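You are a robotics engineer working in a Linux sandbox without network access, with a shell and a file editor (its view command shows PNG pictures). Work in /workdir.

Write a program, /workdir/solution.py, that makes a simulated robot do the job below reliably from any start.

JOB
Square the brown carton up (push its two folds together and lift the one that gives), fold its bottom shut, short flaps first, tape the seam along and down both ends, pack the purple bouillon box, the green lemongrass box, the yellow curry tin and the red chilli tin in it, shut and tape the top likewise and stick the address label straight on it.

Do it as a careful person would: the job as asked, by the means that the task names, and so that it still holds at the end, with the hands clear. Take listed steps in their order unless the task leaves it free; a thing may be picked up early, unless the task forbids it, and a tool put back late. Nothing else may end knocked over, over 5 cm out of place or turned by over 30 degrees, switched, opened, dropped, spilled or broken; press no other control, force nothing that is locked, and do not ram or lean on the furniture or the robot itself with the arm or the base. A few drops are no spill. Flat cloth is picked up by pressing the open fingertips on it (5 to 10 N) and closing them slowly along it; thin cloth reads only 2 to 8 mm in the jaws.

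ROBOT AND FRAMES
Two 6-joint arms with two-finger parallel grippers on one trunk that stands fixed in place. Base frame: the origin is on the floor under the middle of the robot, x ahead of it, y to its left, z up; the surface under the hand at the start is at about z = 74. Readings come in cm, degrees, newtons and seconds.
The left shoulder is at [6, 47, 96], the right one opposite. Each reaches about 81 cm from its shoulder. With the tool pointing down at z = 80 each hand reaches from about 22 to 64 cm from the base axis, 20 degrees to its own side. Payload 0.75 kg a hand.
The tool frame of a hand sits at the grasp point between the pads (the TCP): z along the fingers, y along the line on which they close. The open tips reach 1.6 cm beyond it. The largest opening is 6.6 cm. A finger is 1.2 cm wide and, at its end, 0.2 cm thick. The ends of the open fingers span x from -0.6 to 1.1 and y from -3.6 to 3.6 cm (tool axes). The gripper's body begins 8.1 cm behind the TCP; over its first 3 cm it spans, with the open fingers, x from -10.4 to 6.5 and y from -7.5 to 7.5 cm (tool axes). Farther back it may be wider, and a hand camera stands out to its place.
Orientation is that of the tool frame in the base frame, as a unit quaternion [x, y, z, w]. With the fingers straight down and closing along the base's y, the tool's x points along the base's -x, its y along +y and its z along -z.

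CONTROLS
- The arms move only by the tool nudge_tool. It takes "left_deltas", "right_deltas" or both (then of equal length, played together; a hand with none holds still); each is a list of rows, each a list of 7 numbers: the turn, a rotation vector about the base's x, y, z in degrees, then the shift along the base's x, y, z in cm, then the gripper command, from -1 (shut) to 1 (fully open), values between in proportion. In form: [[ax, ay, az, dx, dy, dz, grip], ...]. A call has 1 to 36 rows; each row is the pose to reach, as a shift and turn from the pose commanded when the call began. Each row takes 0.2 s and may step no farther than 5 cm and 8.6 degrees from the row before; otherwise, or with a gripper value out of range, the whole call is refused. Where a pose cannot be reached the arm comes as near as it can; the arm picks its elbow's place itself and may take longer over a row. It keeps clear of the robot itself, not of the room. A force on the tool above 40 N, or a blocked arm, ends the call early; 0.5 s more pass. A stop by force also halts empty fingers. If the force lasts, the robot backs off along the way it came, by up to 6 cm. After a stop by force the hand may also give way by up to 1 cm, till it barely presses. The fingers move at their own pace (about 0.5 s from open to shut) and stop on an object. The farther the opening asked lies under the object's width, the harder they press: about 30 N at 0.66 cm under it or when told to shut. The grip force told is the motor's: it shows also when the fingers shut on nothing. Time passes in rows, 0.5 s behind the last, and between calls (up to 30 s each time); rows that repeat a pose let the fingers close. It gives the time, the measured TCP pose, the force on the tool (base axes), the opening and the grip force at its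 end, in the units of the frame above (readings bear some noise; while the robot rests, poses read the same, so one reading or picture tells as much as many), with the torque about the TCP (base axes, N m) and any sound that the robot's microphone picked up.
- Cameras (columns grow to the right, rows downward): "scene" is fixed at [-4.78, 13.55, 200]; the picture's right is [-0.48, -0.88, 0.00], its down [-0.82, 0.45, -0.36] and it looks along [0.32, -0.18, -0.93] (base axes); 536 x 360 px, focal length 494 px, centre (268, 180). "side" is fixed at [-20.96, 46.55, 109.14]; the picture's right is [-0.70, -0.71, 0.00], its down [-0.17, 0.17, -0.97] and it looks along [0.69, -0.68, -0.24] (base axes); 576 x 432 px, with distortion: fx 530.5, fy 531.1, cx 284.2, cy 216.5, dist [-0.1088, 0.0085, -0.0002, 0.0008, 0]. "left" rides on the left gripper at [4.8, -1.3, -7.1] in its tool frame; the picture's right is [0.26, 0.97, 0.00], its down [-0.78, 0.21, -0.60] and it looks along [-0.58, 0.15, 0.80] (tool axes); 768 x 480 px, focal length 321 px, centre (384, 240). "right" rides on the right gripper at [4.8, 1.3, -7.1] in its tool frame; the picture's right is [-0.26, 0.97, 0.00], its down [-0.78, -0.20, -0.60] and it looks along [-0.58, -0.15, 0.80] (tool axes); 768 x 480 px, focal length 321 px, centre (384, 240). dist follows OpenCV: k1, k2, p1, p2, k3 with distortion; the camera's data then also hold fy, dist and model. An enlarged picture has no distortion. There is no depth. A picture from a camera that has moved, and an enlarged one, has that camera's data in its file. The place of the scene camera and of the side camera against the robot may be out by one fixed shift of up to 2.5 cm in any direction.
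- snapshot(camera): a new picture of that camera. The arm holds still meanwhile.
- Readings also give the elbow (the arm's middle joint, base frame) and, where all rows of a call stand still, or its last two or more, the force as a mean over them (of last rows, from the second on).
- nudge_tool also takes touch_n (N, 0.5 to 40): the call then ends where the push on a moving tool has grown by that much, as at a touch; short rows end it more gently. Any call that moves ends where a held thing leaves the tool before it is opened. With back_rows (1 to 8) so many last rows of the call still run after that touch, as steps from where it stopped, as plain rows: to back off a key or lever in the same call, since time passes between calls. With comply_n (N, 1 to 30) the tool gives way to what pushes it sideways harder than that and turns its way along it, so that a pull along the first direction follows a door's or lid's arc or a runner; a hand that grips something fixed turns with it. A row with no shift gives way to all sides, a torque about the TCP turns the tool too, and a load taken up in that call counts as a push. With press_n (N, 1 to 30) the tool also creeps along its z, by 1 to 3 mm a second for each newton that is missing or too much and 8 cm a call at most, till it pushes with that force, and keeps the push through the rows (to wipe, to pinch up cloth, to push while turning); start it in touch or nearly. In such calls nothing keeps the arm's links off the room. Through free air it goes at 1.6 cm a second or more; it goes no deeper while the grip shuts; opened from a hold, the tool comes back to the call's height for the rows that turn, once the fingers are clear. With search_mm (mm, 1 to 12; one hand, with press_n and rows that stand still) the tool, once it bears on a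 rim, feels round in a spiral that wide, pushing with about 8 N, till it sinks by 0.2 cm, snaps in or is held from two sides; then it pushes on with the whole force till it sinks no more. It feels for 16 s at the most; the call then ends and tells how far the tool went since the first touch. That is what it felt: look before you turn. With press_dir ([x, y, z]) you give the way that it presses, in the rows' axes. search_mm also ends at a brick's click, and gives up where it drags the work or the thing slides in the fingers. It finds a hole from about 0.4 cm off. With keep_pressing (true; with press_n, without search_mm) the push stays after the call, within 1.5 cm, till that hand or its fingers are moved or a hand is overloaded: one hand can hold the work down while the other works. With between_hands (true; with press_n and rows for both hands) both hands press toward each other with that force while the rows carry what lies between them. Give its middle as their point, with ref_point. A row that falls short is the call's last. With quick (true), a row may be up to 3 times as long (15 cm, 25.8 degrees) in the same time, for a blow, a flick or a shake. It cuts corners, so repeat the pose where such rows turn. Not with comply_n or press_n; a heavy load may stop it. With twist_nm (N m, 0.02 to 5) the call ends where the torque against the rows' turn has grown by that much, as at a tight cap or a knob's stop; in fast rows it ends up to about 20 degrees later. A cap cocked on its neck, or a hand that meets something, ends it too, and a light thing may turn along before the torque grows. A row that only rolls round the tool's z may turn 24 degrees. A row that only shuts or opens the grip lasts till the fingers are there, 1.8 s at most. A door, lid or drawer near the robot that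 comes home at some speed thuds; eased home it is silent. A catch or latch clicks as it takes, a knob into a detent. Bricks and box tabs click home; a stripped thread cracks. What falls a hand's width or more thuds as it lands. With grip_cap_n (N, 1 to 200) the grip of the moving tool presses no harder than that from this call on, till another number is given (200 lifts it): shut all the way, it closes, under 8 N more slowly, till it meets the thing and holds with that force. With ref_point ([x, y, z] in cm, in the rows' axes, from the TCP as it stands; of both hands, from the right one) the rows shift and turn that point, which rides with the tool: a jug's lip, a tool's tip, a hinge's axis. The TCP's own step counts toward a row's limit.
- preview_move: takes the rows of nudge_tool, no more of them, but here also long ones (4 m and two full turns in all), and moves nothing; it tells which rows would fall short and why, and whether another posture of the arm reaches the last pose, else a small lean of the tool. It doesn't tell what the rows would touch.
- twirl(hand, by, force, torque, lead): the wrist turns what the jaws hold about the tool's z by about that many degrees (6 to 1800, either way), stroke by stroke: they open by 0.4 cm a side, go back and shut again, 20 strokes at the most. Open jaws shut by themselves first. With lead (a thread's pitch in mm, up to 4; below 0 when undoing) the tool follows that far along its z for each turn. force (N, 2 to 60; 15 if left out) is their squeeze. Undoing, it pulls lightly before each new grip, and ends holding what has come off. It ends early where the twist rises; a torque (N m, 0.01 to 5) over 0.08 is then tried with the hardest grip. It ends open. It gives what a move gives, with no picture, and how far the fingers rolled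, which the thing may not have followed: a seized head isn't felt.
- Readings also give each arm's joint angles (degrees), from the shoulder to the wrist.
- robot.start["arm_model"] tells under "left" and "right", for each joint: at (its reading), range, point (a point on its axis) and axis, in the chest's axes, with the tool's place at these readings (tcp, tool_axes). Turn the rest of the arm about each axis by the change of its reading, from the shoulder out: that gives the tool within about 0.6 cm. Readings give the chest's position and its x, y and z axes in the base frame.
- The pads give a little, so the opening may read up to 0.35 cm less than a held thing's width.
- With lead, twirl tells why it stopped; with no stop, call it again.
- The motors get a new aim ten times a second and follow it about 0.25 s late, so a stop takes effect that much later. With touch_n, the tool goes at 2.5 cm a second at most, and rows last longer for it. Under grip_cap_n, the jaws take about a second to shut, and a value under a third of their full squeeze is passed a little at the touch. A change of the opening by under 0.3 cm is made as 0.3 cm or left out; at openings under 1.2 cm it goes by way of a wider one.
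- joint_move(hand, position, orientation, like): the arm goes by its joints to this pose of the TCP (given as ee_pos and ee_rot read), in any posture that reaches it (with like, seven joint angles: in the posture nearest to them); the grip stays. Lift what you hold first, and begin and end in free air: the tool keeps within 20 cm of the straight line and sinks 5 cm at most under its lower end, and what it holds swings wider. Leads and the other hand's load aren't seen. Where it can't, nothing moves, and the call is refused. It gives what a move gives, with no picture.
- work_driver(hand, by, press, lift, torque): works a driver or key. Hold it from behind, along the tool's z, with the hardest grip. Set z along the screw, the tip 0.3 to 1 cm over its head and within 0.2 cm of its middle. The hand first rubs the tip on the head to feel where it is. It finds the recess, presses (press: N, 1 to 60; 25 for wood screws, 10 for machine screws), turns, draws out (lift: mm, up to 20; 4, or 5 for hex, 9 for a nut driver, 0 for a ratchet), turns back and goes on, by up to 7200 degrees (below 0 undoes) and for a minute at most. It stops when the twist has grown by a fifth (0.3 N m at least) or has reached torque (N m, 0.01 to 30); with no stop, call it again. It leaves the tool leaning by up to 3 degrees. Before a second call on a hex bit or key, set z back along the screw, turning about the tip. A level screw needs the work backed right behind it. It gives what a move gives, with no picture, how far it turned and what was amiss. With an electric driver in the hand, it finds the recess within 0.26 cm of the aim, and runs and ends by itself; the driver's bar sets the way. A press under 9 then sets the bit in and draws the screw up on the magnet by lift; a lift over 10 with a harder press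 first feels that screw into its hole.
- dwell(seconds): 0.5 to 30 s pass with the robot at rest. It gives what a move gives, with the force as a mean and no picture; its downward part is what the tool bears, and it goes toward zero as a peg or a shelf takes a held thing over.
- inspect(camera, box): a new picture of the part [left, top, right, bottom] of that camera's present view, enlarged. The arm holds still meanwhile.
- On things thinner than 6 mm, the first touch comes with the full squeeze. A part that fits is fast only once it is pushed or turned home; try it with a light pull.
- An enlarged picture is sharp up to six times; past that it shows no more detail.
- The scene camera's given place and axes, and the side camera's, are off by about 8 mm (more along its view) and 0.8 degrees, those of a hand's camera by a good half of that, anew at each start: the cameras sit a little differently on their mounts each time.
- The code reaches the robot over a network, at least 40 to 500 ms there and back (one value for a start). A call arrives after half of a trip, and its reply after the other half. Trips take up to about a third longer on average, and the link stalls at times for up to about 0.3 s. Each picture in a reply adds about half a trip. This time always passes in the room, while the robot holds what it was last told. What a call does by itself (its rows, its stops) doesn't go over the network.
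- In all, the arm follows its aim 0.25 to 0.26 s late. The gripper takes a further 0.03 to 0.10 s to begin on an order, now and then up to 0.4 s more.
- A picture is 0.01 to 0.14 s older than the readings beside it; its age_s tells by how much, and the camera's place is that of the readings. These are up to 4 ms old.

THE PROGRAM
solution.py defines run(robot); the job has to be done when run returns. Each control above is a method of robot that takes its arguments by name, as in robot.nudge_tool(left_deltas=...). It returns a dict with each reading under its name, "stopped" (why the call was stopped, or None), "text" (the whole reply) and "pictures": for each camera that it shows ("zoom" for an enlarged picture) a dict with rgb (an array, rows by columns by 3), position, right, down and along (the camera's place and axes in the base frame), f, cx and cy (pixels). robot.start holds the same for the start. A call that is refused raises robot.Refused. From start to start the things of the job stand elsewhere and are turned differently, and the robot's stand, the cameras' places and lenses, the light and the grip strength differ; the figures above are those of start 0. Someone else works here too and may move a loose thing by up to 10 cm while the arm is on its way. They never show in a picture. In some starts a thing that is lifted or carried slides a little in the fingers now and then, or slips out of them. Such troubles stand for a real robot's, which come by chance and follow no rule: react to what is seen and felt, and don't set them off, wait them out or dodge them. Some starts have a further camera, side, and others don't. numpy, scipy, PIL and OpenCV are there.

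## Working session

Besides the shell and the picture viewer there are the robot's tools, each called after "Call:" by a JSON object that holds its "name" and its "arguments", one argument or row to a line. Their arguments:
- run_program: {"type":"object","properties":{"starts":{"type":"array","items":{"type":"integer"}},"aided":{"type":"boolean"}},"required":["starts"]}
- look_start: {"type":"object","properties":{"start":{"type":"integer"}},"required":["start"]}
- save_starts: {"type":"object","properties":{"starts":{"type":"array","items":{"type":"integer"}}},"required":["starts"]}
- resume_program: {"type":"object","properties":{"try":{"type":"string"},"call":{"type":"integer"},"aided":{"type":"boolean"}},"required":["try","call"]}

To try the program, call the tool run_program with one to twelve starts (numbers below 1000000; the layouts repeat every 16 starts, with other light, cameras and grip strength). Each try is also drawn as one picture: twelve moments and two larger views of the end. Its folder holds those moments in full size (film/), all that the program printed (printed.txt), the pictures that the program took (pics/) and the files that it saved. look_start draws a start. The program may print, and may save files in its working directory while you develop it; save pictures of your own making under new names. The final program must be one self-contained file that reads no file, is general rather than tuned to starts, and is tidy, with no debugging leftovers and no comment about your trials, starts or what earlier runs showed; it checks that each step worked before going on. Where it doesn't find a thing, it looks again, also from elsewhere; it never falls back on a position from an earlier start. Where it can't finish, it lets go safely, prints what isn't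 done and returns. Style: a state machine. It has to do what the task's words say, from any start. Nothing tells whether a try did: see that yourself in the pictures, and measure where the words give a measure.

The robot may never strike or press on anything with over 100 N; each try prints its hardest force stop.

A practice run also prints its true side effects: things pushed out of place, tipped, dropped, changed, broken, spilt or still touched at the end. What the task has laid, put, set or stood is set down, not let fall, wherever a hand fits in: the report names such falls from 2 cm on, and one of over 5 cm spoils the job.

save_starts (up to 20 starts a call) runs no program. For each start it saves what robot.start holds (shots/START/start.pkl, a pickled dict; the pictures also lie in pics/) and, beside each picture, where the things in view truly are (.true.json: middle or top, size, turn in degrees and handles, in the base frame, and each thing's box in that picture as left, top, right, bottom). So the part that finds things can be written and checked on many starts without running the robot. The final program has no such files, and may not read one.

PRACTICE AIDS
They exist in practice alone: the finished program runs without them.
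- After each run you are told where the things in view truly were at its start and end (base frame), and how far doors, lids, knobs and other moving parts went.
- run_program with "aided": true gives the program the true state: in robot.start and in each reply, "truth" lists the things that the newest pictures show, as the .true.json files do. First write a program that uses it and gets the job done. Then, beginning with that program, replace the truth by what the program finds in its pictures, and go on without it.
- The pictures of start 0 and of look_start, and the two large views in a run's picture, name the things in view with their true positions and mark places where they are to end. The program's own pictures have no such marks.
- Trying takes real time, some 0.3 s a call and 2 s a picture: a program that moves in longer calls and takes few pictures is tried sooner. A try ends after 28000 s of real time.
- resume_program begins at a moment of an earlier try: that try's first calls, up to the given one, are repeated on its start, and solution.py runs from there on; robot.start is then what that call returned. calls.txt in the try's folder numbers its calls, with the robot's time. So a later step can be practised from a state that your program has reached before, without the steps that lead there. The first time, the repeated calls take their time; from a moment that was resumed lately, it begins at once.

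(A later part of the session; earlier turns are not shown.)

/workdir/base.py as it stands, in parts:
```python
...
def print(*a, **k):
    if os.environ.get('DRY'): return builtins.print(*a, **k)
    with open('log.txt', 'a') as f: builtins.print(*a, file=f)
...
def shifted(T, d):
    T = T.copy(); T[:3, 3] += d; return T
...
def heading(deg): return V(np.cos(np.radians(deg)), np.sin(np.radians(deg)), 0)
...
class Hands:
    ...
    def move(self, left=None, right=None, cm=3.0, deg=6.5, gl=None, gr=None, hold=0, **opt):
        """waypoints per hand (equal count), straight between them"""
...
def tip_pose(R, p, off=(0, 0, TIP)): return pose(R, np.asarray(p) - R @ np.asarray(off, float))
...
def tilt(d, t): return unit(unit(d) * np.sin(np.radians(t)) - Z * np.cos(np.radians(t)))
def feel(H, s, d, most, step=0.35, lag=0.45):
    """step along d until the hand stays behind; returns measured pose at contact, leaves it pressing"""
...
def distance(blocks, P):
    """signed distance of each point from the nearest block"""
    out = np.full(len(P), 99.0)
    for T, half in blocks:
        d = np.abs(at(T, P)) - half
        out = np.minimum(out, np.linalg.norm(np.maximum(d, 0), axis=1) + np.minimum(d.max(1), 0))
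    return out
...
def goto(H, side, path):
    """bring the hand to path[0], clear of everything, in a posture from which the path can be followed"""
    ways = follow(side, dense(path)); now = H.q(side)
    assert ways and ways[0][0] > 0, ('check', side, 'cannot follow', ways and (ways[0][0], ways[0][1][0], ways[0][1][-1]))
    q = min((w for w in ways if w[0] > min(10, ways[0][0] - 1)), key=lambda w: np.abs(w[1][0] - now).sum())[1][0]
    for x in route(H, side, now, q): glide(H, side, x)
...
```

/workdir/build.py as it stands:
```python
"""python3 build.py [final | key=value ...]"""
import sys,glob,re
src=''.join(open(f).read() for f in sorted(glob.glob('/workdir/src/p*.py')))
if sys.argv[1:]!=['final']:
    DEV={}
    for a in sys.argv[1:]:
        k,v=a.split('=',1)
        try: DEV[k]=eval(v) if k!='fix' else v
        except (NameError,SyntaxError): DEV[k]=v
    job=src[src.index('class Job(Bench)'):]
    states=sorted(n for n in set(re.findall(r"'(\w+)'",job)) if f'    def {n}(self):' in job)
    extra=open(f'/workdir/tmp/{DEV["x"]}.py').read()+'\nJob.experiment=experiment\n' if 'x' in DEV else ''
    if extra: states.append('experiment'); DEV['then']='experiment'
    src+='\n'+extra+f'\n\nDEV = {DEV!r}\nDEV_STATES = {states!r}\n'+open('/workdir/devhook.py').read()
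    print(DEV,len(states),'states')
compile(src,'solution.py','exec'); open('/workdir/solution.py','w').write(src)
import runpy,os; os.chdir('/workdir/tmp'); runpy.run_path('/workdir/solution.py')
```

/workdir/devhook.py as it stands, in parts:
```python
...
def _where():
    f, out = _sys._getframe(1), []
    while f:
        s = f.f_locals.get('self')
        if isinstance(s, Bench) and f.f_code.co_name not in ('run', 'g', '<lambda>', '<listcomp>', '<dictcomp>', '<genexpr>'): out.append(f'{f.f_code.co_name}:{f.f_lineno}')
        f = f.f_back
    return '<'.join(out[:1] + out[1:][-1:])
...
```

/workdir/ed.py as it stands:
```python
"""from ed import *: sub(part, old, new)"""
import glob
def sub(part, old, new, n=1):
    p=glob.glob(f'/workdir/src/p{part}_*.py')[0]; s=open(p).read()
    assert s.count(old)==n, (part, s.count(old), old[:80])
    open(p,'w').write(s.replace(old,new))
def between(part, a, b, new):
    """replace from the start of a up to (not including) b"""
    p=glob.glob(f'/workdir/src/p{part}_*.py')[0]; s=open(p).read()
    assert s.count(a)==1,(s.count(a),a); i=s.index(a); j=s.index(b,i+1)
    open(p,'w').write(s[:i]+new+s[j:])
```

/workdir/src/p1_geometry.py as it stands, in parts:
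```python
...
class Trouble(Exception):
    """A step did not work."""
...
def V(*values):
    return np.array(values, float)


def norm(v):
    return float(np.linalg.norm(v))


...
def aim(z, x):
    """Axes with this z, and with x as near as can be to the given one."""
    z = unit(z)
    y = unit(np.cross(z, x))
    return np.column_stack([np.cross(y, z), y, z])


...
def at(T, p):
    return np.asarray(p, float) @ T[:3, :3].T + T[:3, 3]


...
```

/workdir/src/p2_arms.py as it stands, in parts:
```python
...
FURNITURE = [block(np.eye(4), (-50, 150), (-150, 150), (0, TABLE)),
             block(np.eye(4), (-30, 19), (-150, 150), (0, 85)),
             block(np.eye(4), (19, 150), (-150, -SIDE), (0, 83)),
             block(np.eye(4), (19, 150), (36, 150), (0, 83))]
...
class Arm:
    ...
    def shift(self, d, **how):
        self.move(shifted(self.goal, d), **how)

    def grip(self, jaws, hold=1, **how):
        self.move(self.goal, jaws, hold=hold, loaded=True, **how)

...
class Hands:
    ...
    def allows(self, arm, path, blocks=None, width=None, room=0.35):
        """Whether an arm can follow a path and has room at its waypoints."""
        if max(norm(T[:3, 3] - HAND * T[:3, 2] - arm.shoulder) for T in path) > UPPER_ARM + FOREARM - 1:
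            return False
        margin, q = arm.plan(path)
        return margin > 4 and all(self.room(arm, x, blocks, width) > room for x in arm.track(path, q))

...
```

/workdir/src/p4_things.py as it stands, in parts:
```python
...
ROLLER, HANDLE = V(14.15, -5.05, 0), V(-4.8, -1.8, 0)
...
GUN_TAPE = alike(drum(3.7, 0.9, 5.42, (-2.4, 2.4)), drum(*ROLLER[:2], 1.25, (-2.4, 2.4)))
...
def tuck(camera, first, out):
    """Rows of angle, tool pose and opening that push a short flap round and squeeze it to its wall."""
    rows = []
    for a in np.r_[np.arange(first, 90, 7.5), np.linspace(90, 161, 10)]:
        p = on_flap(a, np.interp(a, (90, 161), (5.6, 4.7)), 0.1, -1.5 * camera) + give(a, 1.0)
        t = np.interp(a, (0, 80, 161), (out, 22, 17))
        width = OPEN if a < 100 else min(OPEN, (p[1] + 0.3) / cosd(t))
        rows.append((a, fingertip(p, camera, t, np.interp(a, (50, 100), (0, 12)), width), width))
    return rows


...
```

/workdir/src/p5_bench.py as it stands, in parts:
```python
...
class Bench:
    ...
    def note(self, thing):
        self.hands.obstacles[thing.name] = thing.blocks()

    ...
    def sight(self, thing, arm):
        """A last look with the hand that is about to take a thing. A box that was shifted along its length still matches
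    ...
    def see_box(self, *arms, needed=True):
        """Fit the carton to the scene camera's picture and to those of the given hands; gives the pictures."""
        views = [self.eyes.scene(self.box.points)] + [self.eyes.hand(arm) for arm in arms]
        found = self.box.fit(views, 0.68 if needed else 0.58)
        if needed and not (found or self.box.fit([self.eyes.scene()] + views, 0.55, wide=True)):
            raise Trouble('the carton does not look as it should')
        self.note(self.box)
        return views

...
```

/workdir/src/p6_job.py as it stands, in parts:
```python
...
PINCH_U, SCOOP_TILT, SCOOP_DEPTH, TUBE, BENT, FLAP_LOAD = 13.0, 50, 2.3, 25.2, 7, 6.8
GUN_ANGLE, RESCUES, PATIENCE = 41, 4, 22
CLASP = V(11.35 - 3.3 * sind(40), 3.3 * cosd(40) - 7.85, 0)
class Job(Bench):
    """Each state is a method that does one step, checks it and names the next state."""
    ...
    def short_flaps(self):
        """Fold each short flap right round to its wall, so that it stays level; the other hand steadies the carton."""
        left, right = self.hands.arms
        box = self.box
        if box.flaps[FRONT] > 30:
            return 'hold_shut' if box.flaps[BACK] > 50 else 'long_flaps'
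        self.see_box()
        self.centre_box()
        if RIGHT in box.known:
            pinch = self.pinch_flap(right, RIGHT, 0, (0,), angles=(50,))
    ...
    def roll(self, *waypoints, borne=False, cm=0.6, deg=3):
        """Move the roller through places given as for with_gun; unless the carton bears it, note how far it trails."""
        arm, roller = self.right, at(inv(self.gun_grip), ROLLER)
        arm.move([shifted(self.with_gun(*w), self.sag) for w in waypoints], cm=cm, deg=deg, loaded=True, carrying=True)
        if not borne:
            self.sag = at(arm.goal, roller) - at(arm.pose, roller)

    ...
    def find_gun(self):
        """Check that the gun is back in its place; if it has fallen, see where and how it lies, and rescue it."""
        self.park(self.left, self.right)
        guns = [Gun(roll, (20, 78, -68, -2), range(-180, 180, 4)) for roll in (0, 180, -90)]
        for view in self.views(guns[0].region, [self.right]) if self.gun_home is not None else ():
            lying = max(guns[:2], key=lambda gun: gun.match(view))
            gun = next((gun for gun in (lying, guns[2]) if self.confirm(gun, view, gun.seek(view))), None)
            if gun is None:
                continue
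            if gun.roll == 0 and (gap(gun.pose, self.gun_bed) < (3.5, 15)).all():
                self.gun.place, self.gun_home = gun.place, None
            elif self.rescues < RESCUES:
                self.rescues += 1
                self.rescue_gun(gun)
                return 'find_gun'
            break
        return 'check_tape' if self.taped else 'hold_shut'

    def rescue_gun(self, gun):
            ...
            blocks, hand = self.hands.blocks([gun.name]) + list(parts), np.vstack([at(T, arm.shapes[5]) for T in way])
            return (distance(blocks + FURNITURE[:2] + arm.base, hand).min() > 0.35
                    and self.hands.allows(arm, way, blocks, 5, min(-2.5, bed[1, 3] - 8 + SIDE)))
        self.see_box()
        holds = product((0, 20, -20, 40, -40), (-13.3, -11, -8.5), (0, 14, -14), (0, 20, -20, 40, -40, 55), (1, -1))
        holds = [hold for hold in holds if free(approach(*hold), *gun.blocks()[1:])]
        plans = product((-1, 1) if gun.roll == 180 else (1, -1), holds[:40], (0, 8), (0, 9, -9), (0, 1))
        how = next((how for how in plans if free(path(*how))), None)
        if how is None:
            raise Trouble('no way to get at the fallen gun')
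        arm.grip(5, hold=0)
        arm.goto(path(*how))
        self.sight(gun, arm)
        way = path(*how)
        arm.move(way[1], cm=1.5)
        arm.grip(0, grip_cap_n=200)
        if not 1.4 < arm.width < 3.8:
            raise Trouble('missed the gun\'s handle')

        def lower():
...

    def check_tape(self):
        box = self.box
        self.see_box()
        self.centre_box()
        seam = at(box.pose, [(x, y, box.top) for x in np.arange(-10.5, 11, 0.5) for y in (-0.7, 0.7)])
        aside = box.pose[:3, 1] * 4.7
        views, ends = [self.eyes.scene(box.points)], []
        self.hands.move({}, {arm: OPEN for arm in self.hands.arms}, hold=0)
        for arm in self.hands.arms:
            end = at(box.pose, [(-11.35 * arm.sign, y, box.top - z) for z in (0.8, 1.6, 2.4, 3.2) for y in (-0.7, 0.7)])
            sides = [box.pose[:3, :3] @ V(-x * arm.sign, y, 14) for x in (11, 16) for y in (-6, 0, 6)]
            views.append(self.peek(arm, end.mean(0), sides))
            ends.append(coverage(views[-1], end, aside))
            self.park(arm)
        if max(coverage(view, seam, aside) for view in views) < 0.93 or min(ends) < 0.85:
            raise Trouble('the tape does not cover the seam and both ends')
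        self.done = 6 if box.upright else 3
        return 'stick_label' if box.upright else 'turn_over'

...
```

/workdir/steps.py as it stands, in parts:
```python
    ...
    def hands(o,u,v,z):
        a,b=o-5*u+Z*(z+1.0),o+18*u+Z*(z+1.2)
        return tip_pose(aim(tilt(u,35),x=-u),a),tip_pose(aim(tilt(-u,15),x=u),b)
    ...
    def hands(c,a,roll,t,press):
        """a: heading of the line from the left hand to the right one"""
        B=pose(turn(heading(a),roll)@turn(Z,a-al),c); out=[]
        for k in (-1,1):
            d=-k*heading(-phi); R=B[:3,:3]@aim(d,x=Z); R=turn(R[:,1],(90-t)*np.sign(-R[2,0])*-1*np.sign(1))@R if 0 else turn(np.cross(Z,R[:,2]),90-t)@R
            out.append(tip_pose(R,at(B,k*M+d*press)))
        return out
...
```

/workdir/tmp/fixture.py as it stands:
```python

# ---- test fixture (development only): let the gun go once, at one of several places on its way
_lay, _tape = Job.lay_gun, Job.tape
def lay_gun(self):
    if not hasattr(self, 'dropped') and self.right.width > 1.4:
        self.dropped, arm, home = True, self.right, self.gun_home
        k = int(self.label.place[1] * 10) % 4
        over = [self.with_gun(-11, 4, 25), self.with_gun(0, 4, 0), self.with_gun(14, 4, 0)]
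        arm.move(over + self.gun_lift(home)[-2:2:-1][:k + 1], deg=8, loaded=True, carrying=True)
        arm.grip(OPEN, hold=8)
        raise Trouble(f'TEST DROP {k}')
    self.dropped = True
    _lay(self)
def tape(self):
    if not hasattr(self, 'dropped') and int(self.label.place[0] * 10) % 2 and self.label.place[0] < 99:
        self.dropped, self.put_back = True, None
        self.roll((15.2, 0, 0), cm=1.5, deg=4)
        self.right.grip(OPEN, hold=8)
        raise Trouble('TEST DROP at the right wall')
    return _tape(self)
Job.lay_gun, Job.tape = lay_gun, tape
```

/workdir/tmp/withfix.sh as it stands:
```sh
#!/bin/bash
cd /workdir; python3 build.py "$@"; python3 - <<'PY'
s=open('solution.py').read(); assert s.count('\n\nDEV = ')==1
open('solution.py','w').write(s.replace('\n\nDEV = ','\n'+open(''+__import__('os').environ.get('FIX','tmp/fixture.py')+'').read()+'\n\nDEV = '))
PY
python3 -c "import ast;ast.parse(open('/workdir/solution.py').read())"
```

Call:
{"name": "resume_program", "arguments": {
  "try": "141_start130",
  "call": 143,
  "aided": true
}}

```text
start 130: the program ran to its end; ended at 319 s after 60 calls; force stops 0; side effects: none; picture: runs/143_start130/film.png
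truly, at the start (base frame, cm): brown carton middle [41.9, -12.9, 74.2], turned -96.0 degrees; purple bouillon box middle [27.1, 11.5, 75.6], turned -2.0 degrees; brown carton inside top [37.4, -12.4, 81.8], turned -96.0 degrees; green lemongrass box middle [29.8, 23.0, 75.7], turned 155.0 degrees; yellow curry tin middle [44.5, 10.6, 75.9], turned -79.0 degrees; red chilli tin middle [46.4, 19.6, 75.8], turned -160.0 degrees; address label middle [55.1, 8.5, 81.5], turned -84.0 degrees; brown carton left bottom flap middle [33.8, -8.4, 74.8], turned to 0.0 degrees (shut 90.0, open 0.0); brown carton front bottom flap middle [33.0, -11.9, 74.2], turned to 0.0 degrees (shut 90.0, open 0.0); brown carton back bottom flap middle [31.4, -26.8, 75.1], turned to 0.0 degrees (shut 90.0, open 0.0); blue toothpick holder middle [26.2, 33.5, 76.9], turned -90.0 degrees; brown carton left wall middle [42.3, -9.4, 74.8], turned to 2.0 degrees (shut 90.0, open 0.0); brown carton back wall middle [40.2, -27.8, 75.1], turned to 178.0 degrees (shut 90.0, open 0.0); black pepper shaker middle [33.4, 36.5, 76.8], turned -90.0 degrees; label feeder middle [57.6, 8.7, 77.7], turned -84.0 degrees; brown carton left top flap middle [50.7, -10.3, 74.8], turned to 0.0 degrees (shut 90.0, open 0.0)
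truly, at the end (base frame, cm): brown carton middle [34.9, -19.5, 86.6], turned -46.0 degrees; purple bouillon box middle [27.1, 11.5, 75.6], turned -2.0 degrees; brown carton inside top [40.4, -14.2, 91.1], turned -46.0 degrees; green lemongrass box middle [29.8, 23.0, 75.7], turned 155.0 degrees; yellow curry tin middle [44.5, 10.6, 75.9], turned -79.0 degrees; red chilli tin middle [46.4, 19.6, 75.8], turned -160.0 degrees; address label middle [55.1, 8.5, 81.5], turned -84.0 degrees; brown carton right bottom flap middle [45.9, -19.7, 90.6], turned to 100.5 degrees (shut 90.0, open 0.0); brown carton right wall middle [48.4, -22.5, 86.6], turned to 87.4 degrees (shut 90.0, open 0.0); brown carton left bottom flap middle [35.4, -9.2, 90.7], turned to 100.0 degrees (shut 90.0, open 0.0); brown carton left wall middle [32.9, -6.4, 86.6], turned to 87.4 degrees (shut 90.0, open 0.0); brown carton front bottom flap middle [34.8, -19.6, 95.5], turned to -0.8 degrees (shut 90.0, open 0.0); brown carton back bottom flap middle [46.9, -8.8, 95.5], turned to -11.5 degrees (shut 90.0, open 0.0); brown carton back wall middle [46.4, -9.3, 86.6], turned to 92.6 degrees (shut 90.0, open 0.0); brown carton right top flap middle [48.4, -22.5, 78.2], turned to -0.0 degrees (shut 90.0, open 0.0); brown carton left top flap middle [32.9, -6.4, 78.2], turned to -0.0 degrees (shut 90.0, open 0.0)
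truly, parts that move: brown carton left bottom flap turns from 90 (shut) to 0 (open) degrees: 0 at the start, 0 to 155.4 on the way, 100 at the end; brown carton front bottom flap turns from 90 (shut) to 0 (open) degrees: 0 at the start, -0.8 to 2.3 on the way, -0.8 at the end; brown carton back bottom flap turns from 90 (shut) to 0 (open) degrees: 0 at the start, -11.5 to 0 on the way, -11.5 at the end; brown carton left wall turns from 90 (shut) to 0 (open) degrees: 2 at the start, 2 to 88 on the way, 87.4 at the end; brown carton back wall turns from 90 (shut) to 0 (open) degrees: 178 at the start, 92 to 178 on the way, 92.6 at the end; brown carton left top flap turns from 90 (shut) to 0 (open) degrees: 0 at the start, 0 to 0 on the way, -0 at the end; brown carton right bottom flap turns from 90 (shut) to 0 (open) degrees: -0.1 at the start, -0.1 to 158.1 on the way, 100.5 at the end; brown carton right wall turns from 90 (shut) to 0 (open) degrees: 87.6 at the start, 85.1 to 88 on the way, 87.4 at the end
```

```bash
cd /workdir; R=runs/143_start130; awk '$1+0>=179 || f{f=1; print}' $R/log.txt | grep -v 'inspe\|snaps' | cut -c1-210 | head -34
```

```text
179 283s short_flaps:1662 nudge L6 tip[29.5 -5.3 88.4] lag[-0 -0 -0.2] a0 F[-2 8 0] w6.55 R6 tip[51.3 -24.8 95.4] lag[-0 0.2 0.6] a1 F[14 4 2] w6.59
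180 289s short_flaps:1677 nudge R25 tip[48.6 -21.2 86.9] lag[-0.1 -0.1 -0.3] a0 F[-4 -2 4] w2.24
    fit 182_007 card share 0.90 n 450 x[40.6 -14.5 -47.2 88.9 0.7 91. -10. 0. -0.1 1. -1.9 0.3] sd 0.03
      truth front[34.8 -19.4 86.7] yaw -46.0 tilt 90 mid[40.5 -14.3 86.7] b-12 f1 l0 r157 sq88
183 292s short_flaps:1673 nudge L5 tip[28.5 -3.7 94.6] lag[0.1 0.1 0.1] a0 F[0 -0 -5] w6.55
184 293s short_flaps:1677 nudge L4 tip[30.5 -6.7 95.1] lag[0.7 0.2 -0 ] a1 F[-7 11 -1] w6.52 R4 tip[48.6 -21.2 86.8] lag[-0.9 0.9 -0.2] a1 F[12 1 -0] w2.32
      fingers [ 2.2  1.2  5.5  2.1 -4.4  1.9] truth front[ 34.6 -19.7  86.7] yaw -45.0 tilt 90 mid[ 40.4 -14.6  86.7] b-12 f1 l14 r157 sq87
186 295s short_flaps:1677 nudge L4 tip[32.1 -8.9 94.2] lag[0.9 0.4 -0.2] a1 F[-7 12 -0] w6.52 R4 tip[48.7 -21.4 86.8] lag[-0.7 0.7 -0.1] a1 F[-3 -5 1] w2.34
      fingers [ 2.5  4.2  4.5  2.4 -1.8  1.3] truth front[ 34.7 -20.1  86.9] yaw -44.0 tilt 90 mid[ 40.4 -14.9  86.9] b-12 f0 l43 r157 sq87
188 298s short_flaps:1677 nudge L4 tip[33.1 -9.9 92.6] lag[0.6 0.5 -0.6] a1 F[-5 8 3] w6.57 R4 tip[49.1 -21.8 86.8] lag[-0.5 0.6 -0.1] a1 F[-6 -4 1] w2.30
      fingers [ 2.4  5.7  2.6  2.3 -0.5 -0.1] truth front[ 35.1 -20.5  86.6] yaw -44.0 tilt 90 mid[ 40.8 -15.2  86.6] b-12 f-0 l63 r157 sq87
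190 300s short_flaps:1677 nudge L4 tip[33.4 -9.4 90.2] lag[0.1 0.2 -0.4] a1 F[1 -3 6] w6.59 R4 tip[49 -21.5 86.8] lag[-0.4 0.3 -0.1] a1 F[-6 -3 1] w2.26
      fingers [ 1.8  5.6  0.2  1.7 -0.7 -2.3] truth front[ 35.  -20.   86.6] yaw -45.0 tilt 90 mid[ 40.7 -14.8  86.6] b-12 f-1 l90 r158 sq87
192 302s short_flaps:1677 nudge L4 tip[33.2 -9 88 ] lag[0 0.2 -0.4] a1 F[2 -3 6] w4.79 R4 tip[49 -21.4 86.8] lag[-0.4 0.2 -0.1] a1 F[-6 -3 0] w2.26
      fingers [ 1.6  4.3 -2.5  1.6 -0.4 -4.1] truth front[ 35.  -19.9  86.6] yaw -45.0 tilt 90 mid[ 40.7 -14.8  86.6] b-12 f-1 l123 r158 sq87
194 304s short_flaps:1677 nudge L4 tip[32.5 -8 86.8] lag[0 0.1 -0.2] a1 F[7 -13 2] w2.38 R4 tip[48.9 -21.1 86.8] lag[-0.3 -0.1 -0.1] a1 F[-6 -0 1] w2.24
      fingers [ 1.6  2.  -4.1  1.6 -0.5 -4.9] truth front[ 34.7 -19.5  86.6] yaw -45.0 tilt 90 mid[ 40.5 -14.4  86.6] b-12 f-1 l155 r158 sq86
196 306s short_flaps:1677 nudge L4 tip[32.5 -8 86.8] lag[0 0.1 -0.2] a1 F[6 -12 2] w2.36 R4 tip[48.8 -21.1 86.8] lag[-0.2 -0.1 -0.1] a1 F[-4 -2 2] w2.24
      fingers [ 1.6  2.  -4.1  1.6 -0.5 -4.9] truth front[ 34.7 -19.4  86.6] yaw -45.0 tilt 90 mid[ 40.5 -14.4  86.6] b-12 f-1 l155 r158 sq86
198 312s short_flaps:1686 dwell
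199 316s short_flaps:1687 nudge L15 tip[33.6 -9.3 97.1] lag[0 0 0.5] a0 F[-5 9 -4] w6.55 R15 tip[47.8 -19.8 97.3] lag[-0.3 -0.1 0.2] a0 F[2 1 -4] w6.59
200 317s short_flaps:1690 nudge L4 tip[28.8 -4 100.2] lag[0.2 0.1 0.4] a1 F[5 -12 2] w6.55 R4 tip[49.5 -25 99.1] lag[-0.2 0 0.4] a1 F[3 1 -3] w6.59
    fit 203_008 card share 0.88 n 670 x[40.6 -14.7 -46.8 88. 2.5 92.2 -11.5 86.8 1.6 1.1 -5.2 0.4] sd 0.03
      truth front[34.9 -19.5 86.6] yaw -46.0 tilt 90 mid[40.6 -14.4 86.6] b-12 f-1 l100 r100 sq87
== long_flaps at call 200 t 317 cpu 4
stopped
end t 317 cpu 4
```

```bash
cd /workdir; python3 - <<'EOF'
from ed import *
sub(4, "np.interp(a, (90, 161), (5.6, 4.7))", "np.interp(a, (35, 65, 90, 161), (5.6, 5.15, 5.3, 4.7))")
sub(6, """        if how is None:
            raise Trouble('no way to get at the fallen gun')
""", """        if how is None:
            self.drag_gun(gun, high)
            return
""")
sub(6, """    def check_tape(self):
""", '''    def drag_gun(self, gun, toward):
        """Press the fingertips on the roll of a gun whose handle cannot be got at, and draw the handle toward a point."""
        arm, blocks = self.right, self.hands.blocks([gun.name])
        tape, tail = at(gun.pose @ gun.rest, GUN_TAPE), at(gun.pose, (-13, HANDLE[1], 0))
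        room = lambda d: min(1.5, distance(blocks + FURNITURE[1:] + arm.base, np.vstack([gun.points, *tape]) + d).min())
        pull = max((heading(a) * cm for a in range(0, 360, 20) for cm in (5, 10)),
                   key=lambda d: 2 * (room(d / 2) + room(d)) - norm((tail + d - toward)[:2]))
        top = V(*tape[0].mean(0)[:2], tape[0][:, 2].max())
        poses = [tip_pose(aim(tilt((top - arm.shoulder) * (1, 1, 0), lean), heading(gun.place[2] + a)), top)
                 for lean in (10, 25, 40, -10) for a in (90, 270, 0, 180)]
        paths = [[shifted(T, d) for d in (Z * 7, Z * 1.8, pull)] for T in poses]
        path = next((path for path in paths if self.hands.allows(arm, path, blocks, 3, -3.5)), None)
        if path is None:
            raise Trouble('no way to get at the fallen gun')
        arm.grip(3, hold=0)
        arm.goto(path)
        arm.move(path[1], cm=1.5)
        arm.feel(-Z, 4)
        arm.move([shifted(arm.goal, d - Z * 0.4) for d in (0, pull)], cm=1, loaded=True)
        arm.shift(Z * 9, loaded=True)
        gun.place[:2] += pull[:2]
        self.note(gun)

    def check_tape(self):
''')
sub(6, "GUN_ANGLE, RESCUES, PATIENCE = 41, 4, 22", "GUN_ANGLE, RESCUES, PATIENCE = 41, 6, 22")
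sub(6, """                self.gun.place, self.gun_home = gun.place, None
""", """                self.gun.place, self.gun_home, self.rescues = gun.place, None, 0
""")
sub(6, '''"""Fold each short flap right round to its wall, so that it stays level; the other hand steadies the carton."""''',
 '''"""Fold each short flap right round to its wall, so that it stays level. The other hand steadies the carton:
        the left one as a stop, the right one by pushing against the left one's stroke."""''')
sub(5, "views, 0.55, wide=True)", "views, 0.52, wide=True)")
EOF
cat > tmp/fx_drops.py <<'EOF'
# ---- test fixture (development only): let the gun go at a random row of its way, several times
_mv, _hs = Hands.play, Job.hold_shut
def play(self, paths, jaws=None, **how):
    j = _tap.job
    if how.get('carrying') and j.gun_home is not None and j.armed and _where().split(':')[0] == j.armed and len(paths[self.right]) > 25:
        path = paths[self.right]; k = int(j.dice.integers(3, len(path))); j.armed = None
        rows = path[:k + 2] + [path[min(k + 1, len(path) - 1)]] * 6
        _mv(self, {self.right: rows}, {self.right: [0] * k + [3.2]}, loaded=True)
        raise Trouble(f'TEST DROP {j.drops} row {k} of {len(path)}')
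    _mv(self, paths, jaws, **how)
_fg = Job.fetch_gun
def fetch_gun(self):
    if not hasattr(self, 'dice'): self.dice, self.drops = np.random.default_rng(int(self.label.place[1] * 1000) % 9973), 0
    self.drops += 1; self.done = 2 + self.drops % 2
    self.armed = ('fetch_gun', 'lay_gun')[int(self.dice.integers(2))]
    return _fg(self)
def tape(self):
    self.roll((-14, 14, 25), cm=3, deg=6) if 0 else None
    return 'return_gun'
def hold_shut(self):
    if self.gun_home is not None: print(f'LOST at drop {self.drops}'); raise _Stop
    if self.drops >= 4: print('ALL RESCUED'); raise _Stop
    return _hs(self)
Job.armed = None
Hands.play, Job.fetch_gun, Job.tape, Job.hold_shut = play, fetch_gun, tape, hold_shut
EOF
FIX=tmp/fx_drops.py tmp/withfix.sh shots=1
```

```text
{'shots': 1} 20 states
```

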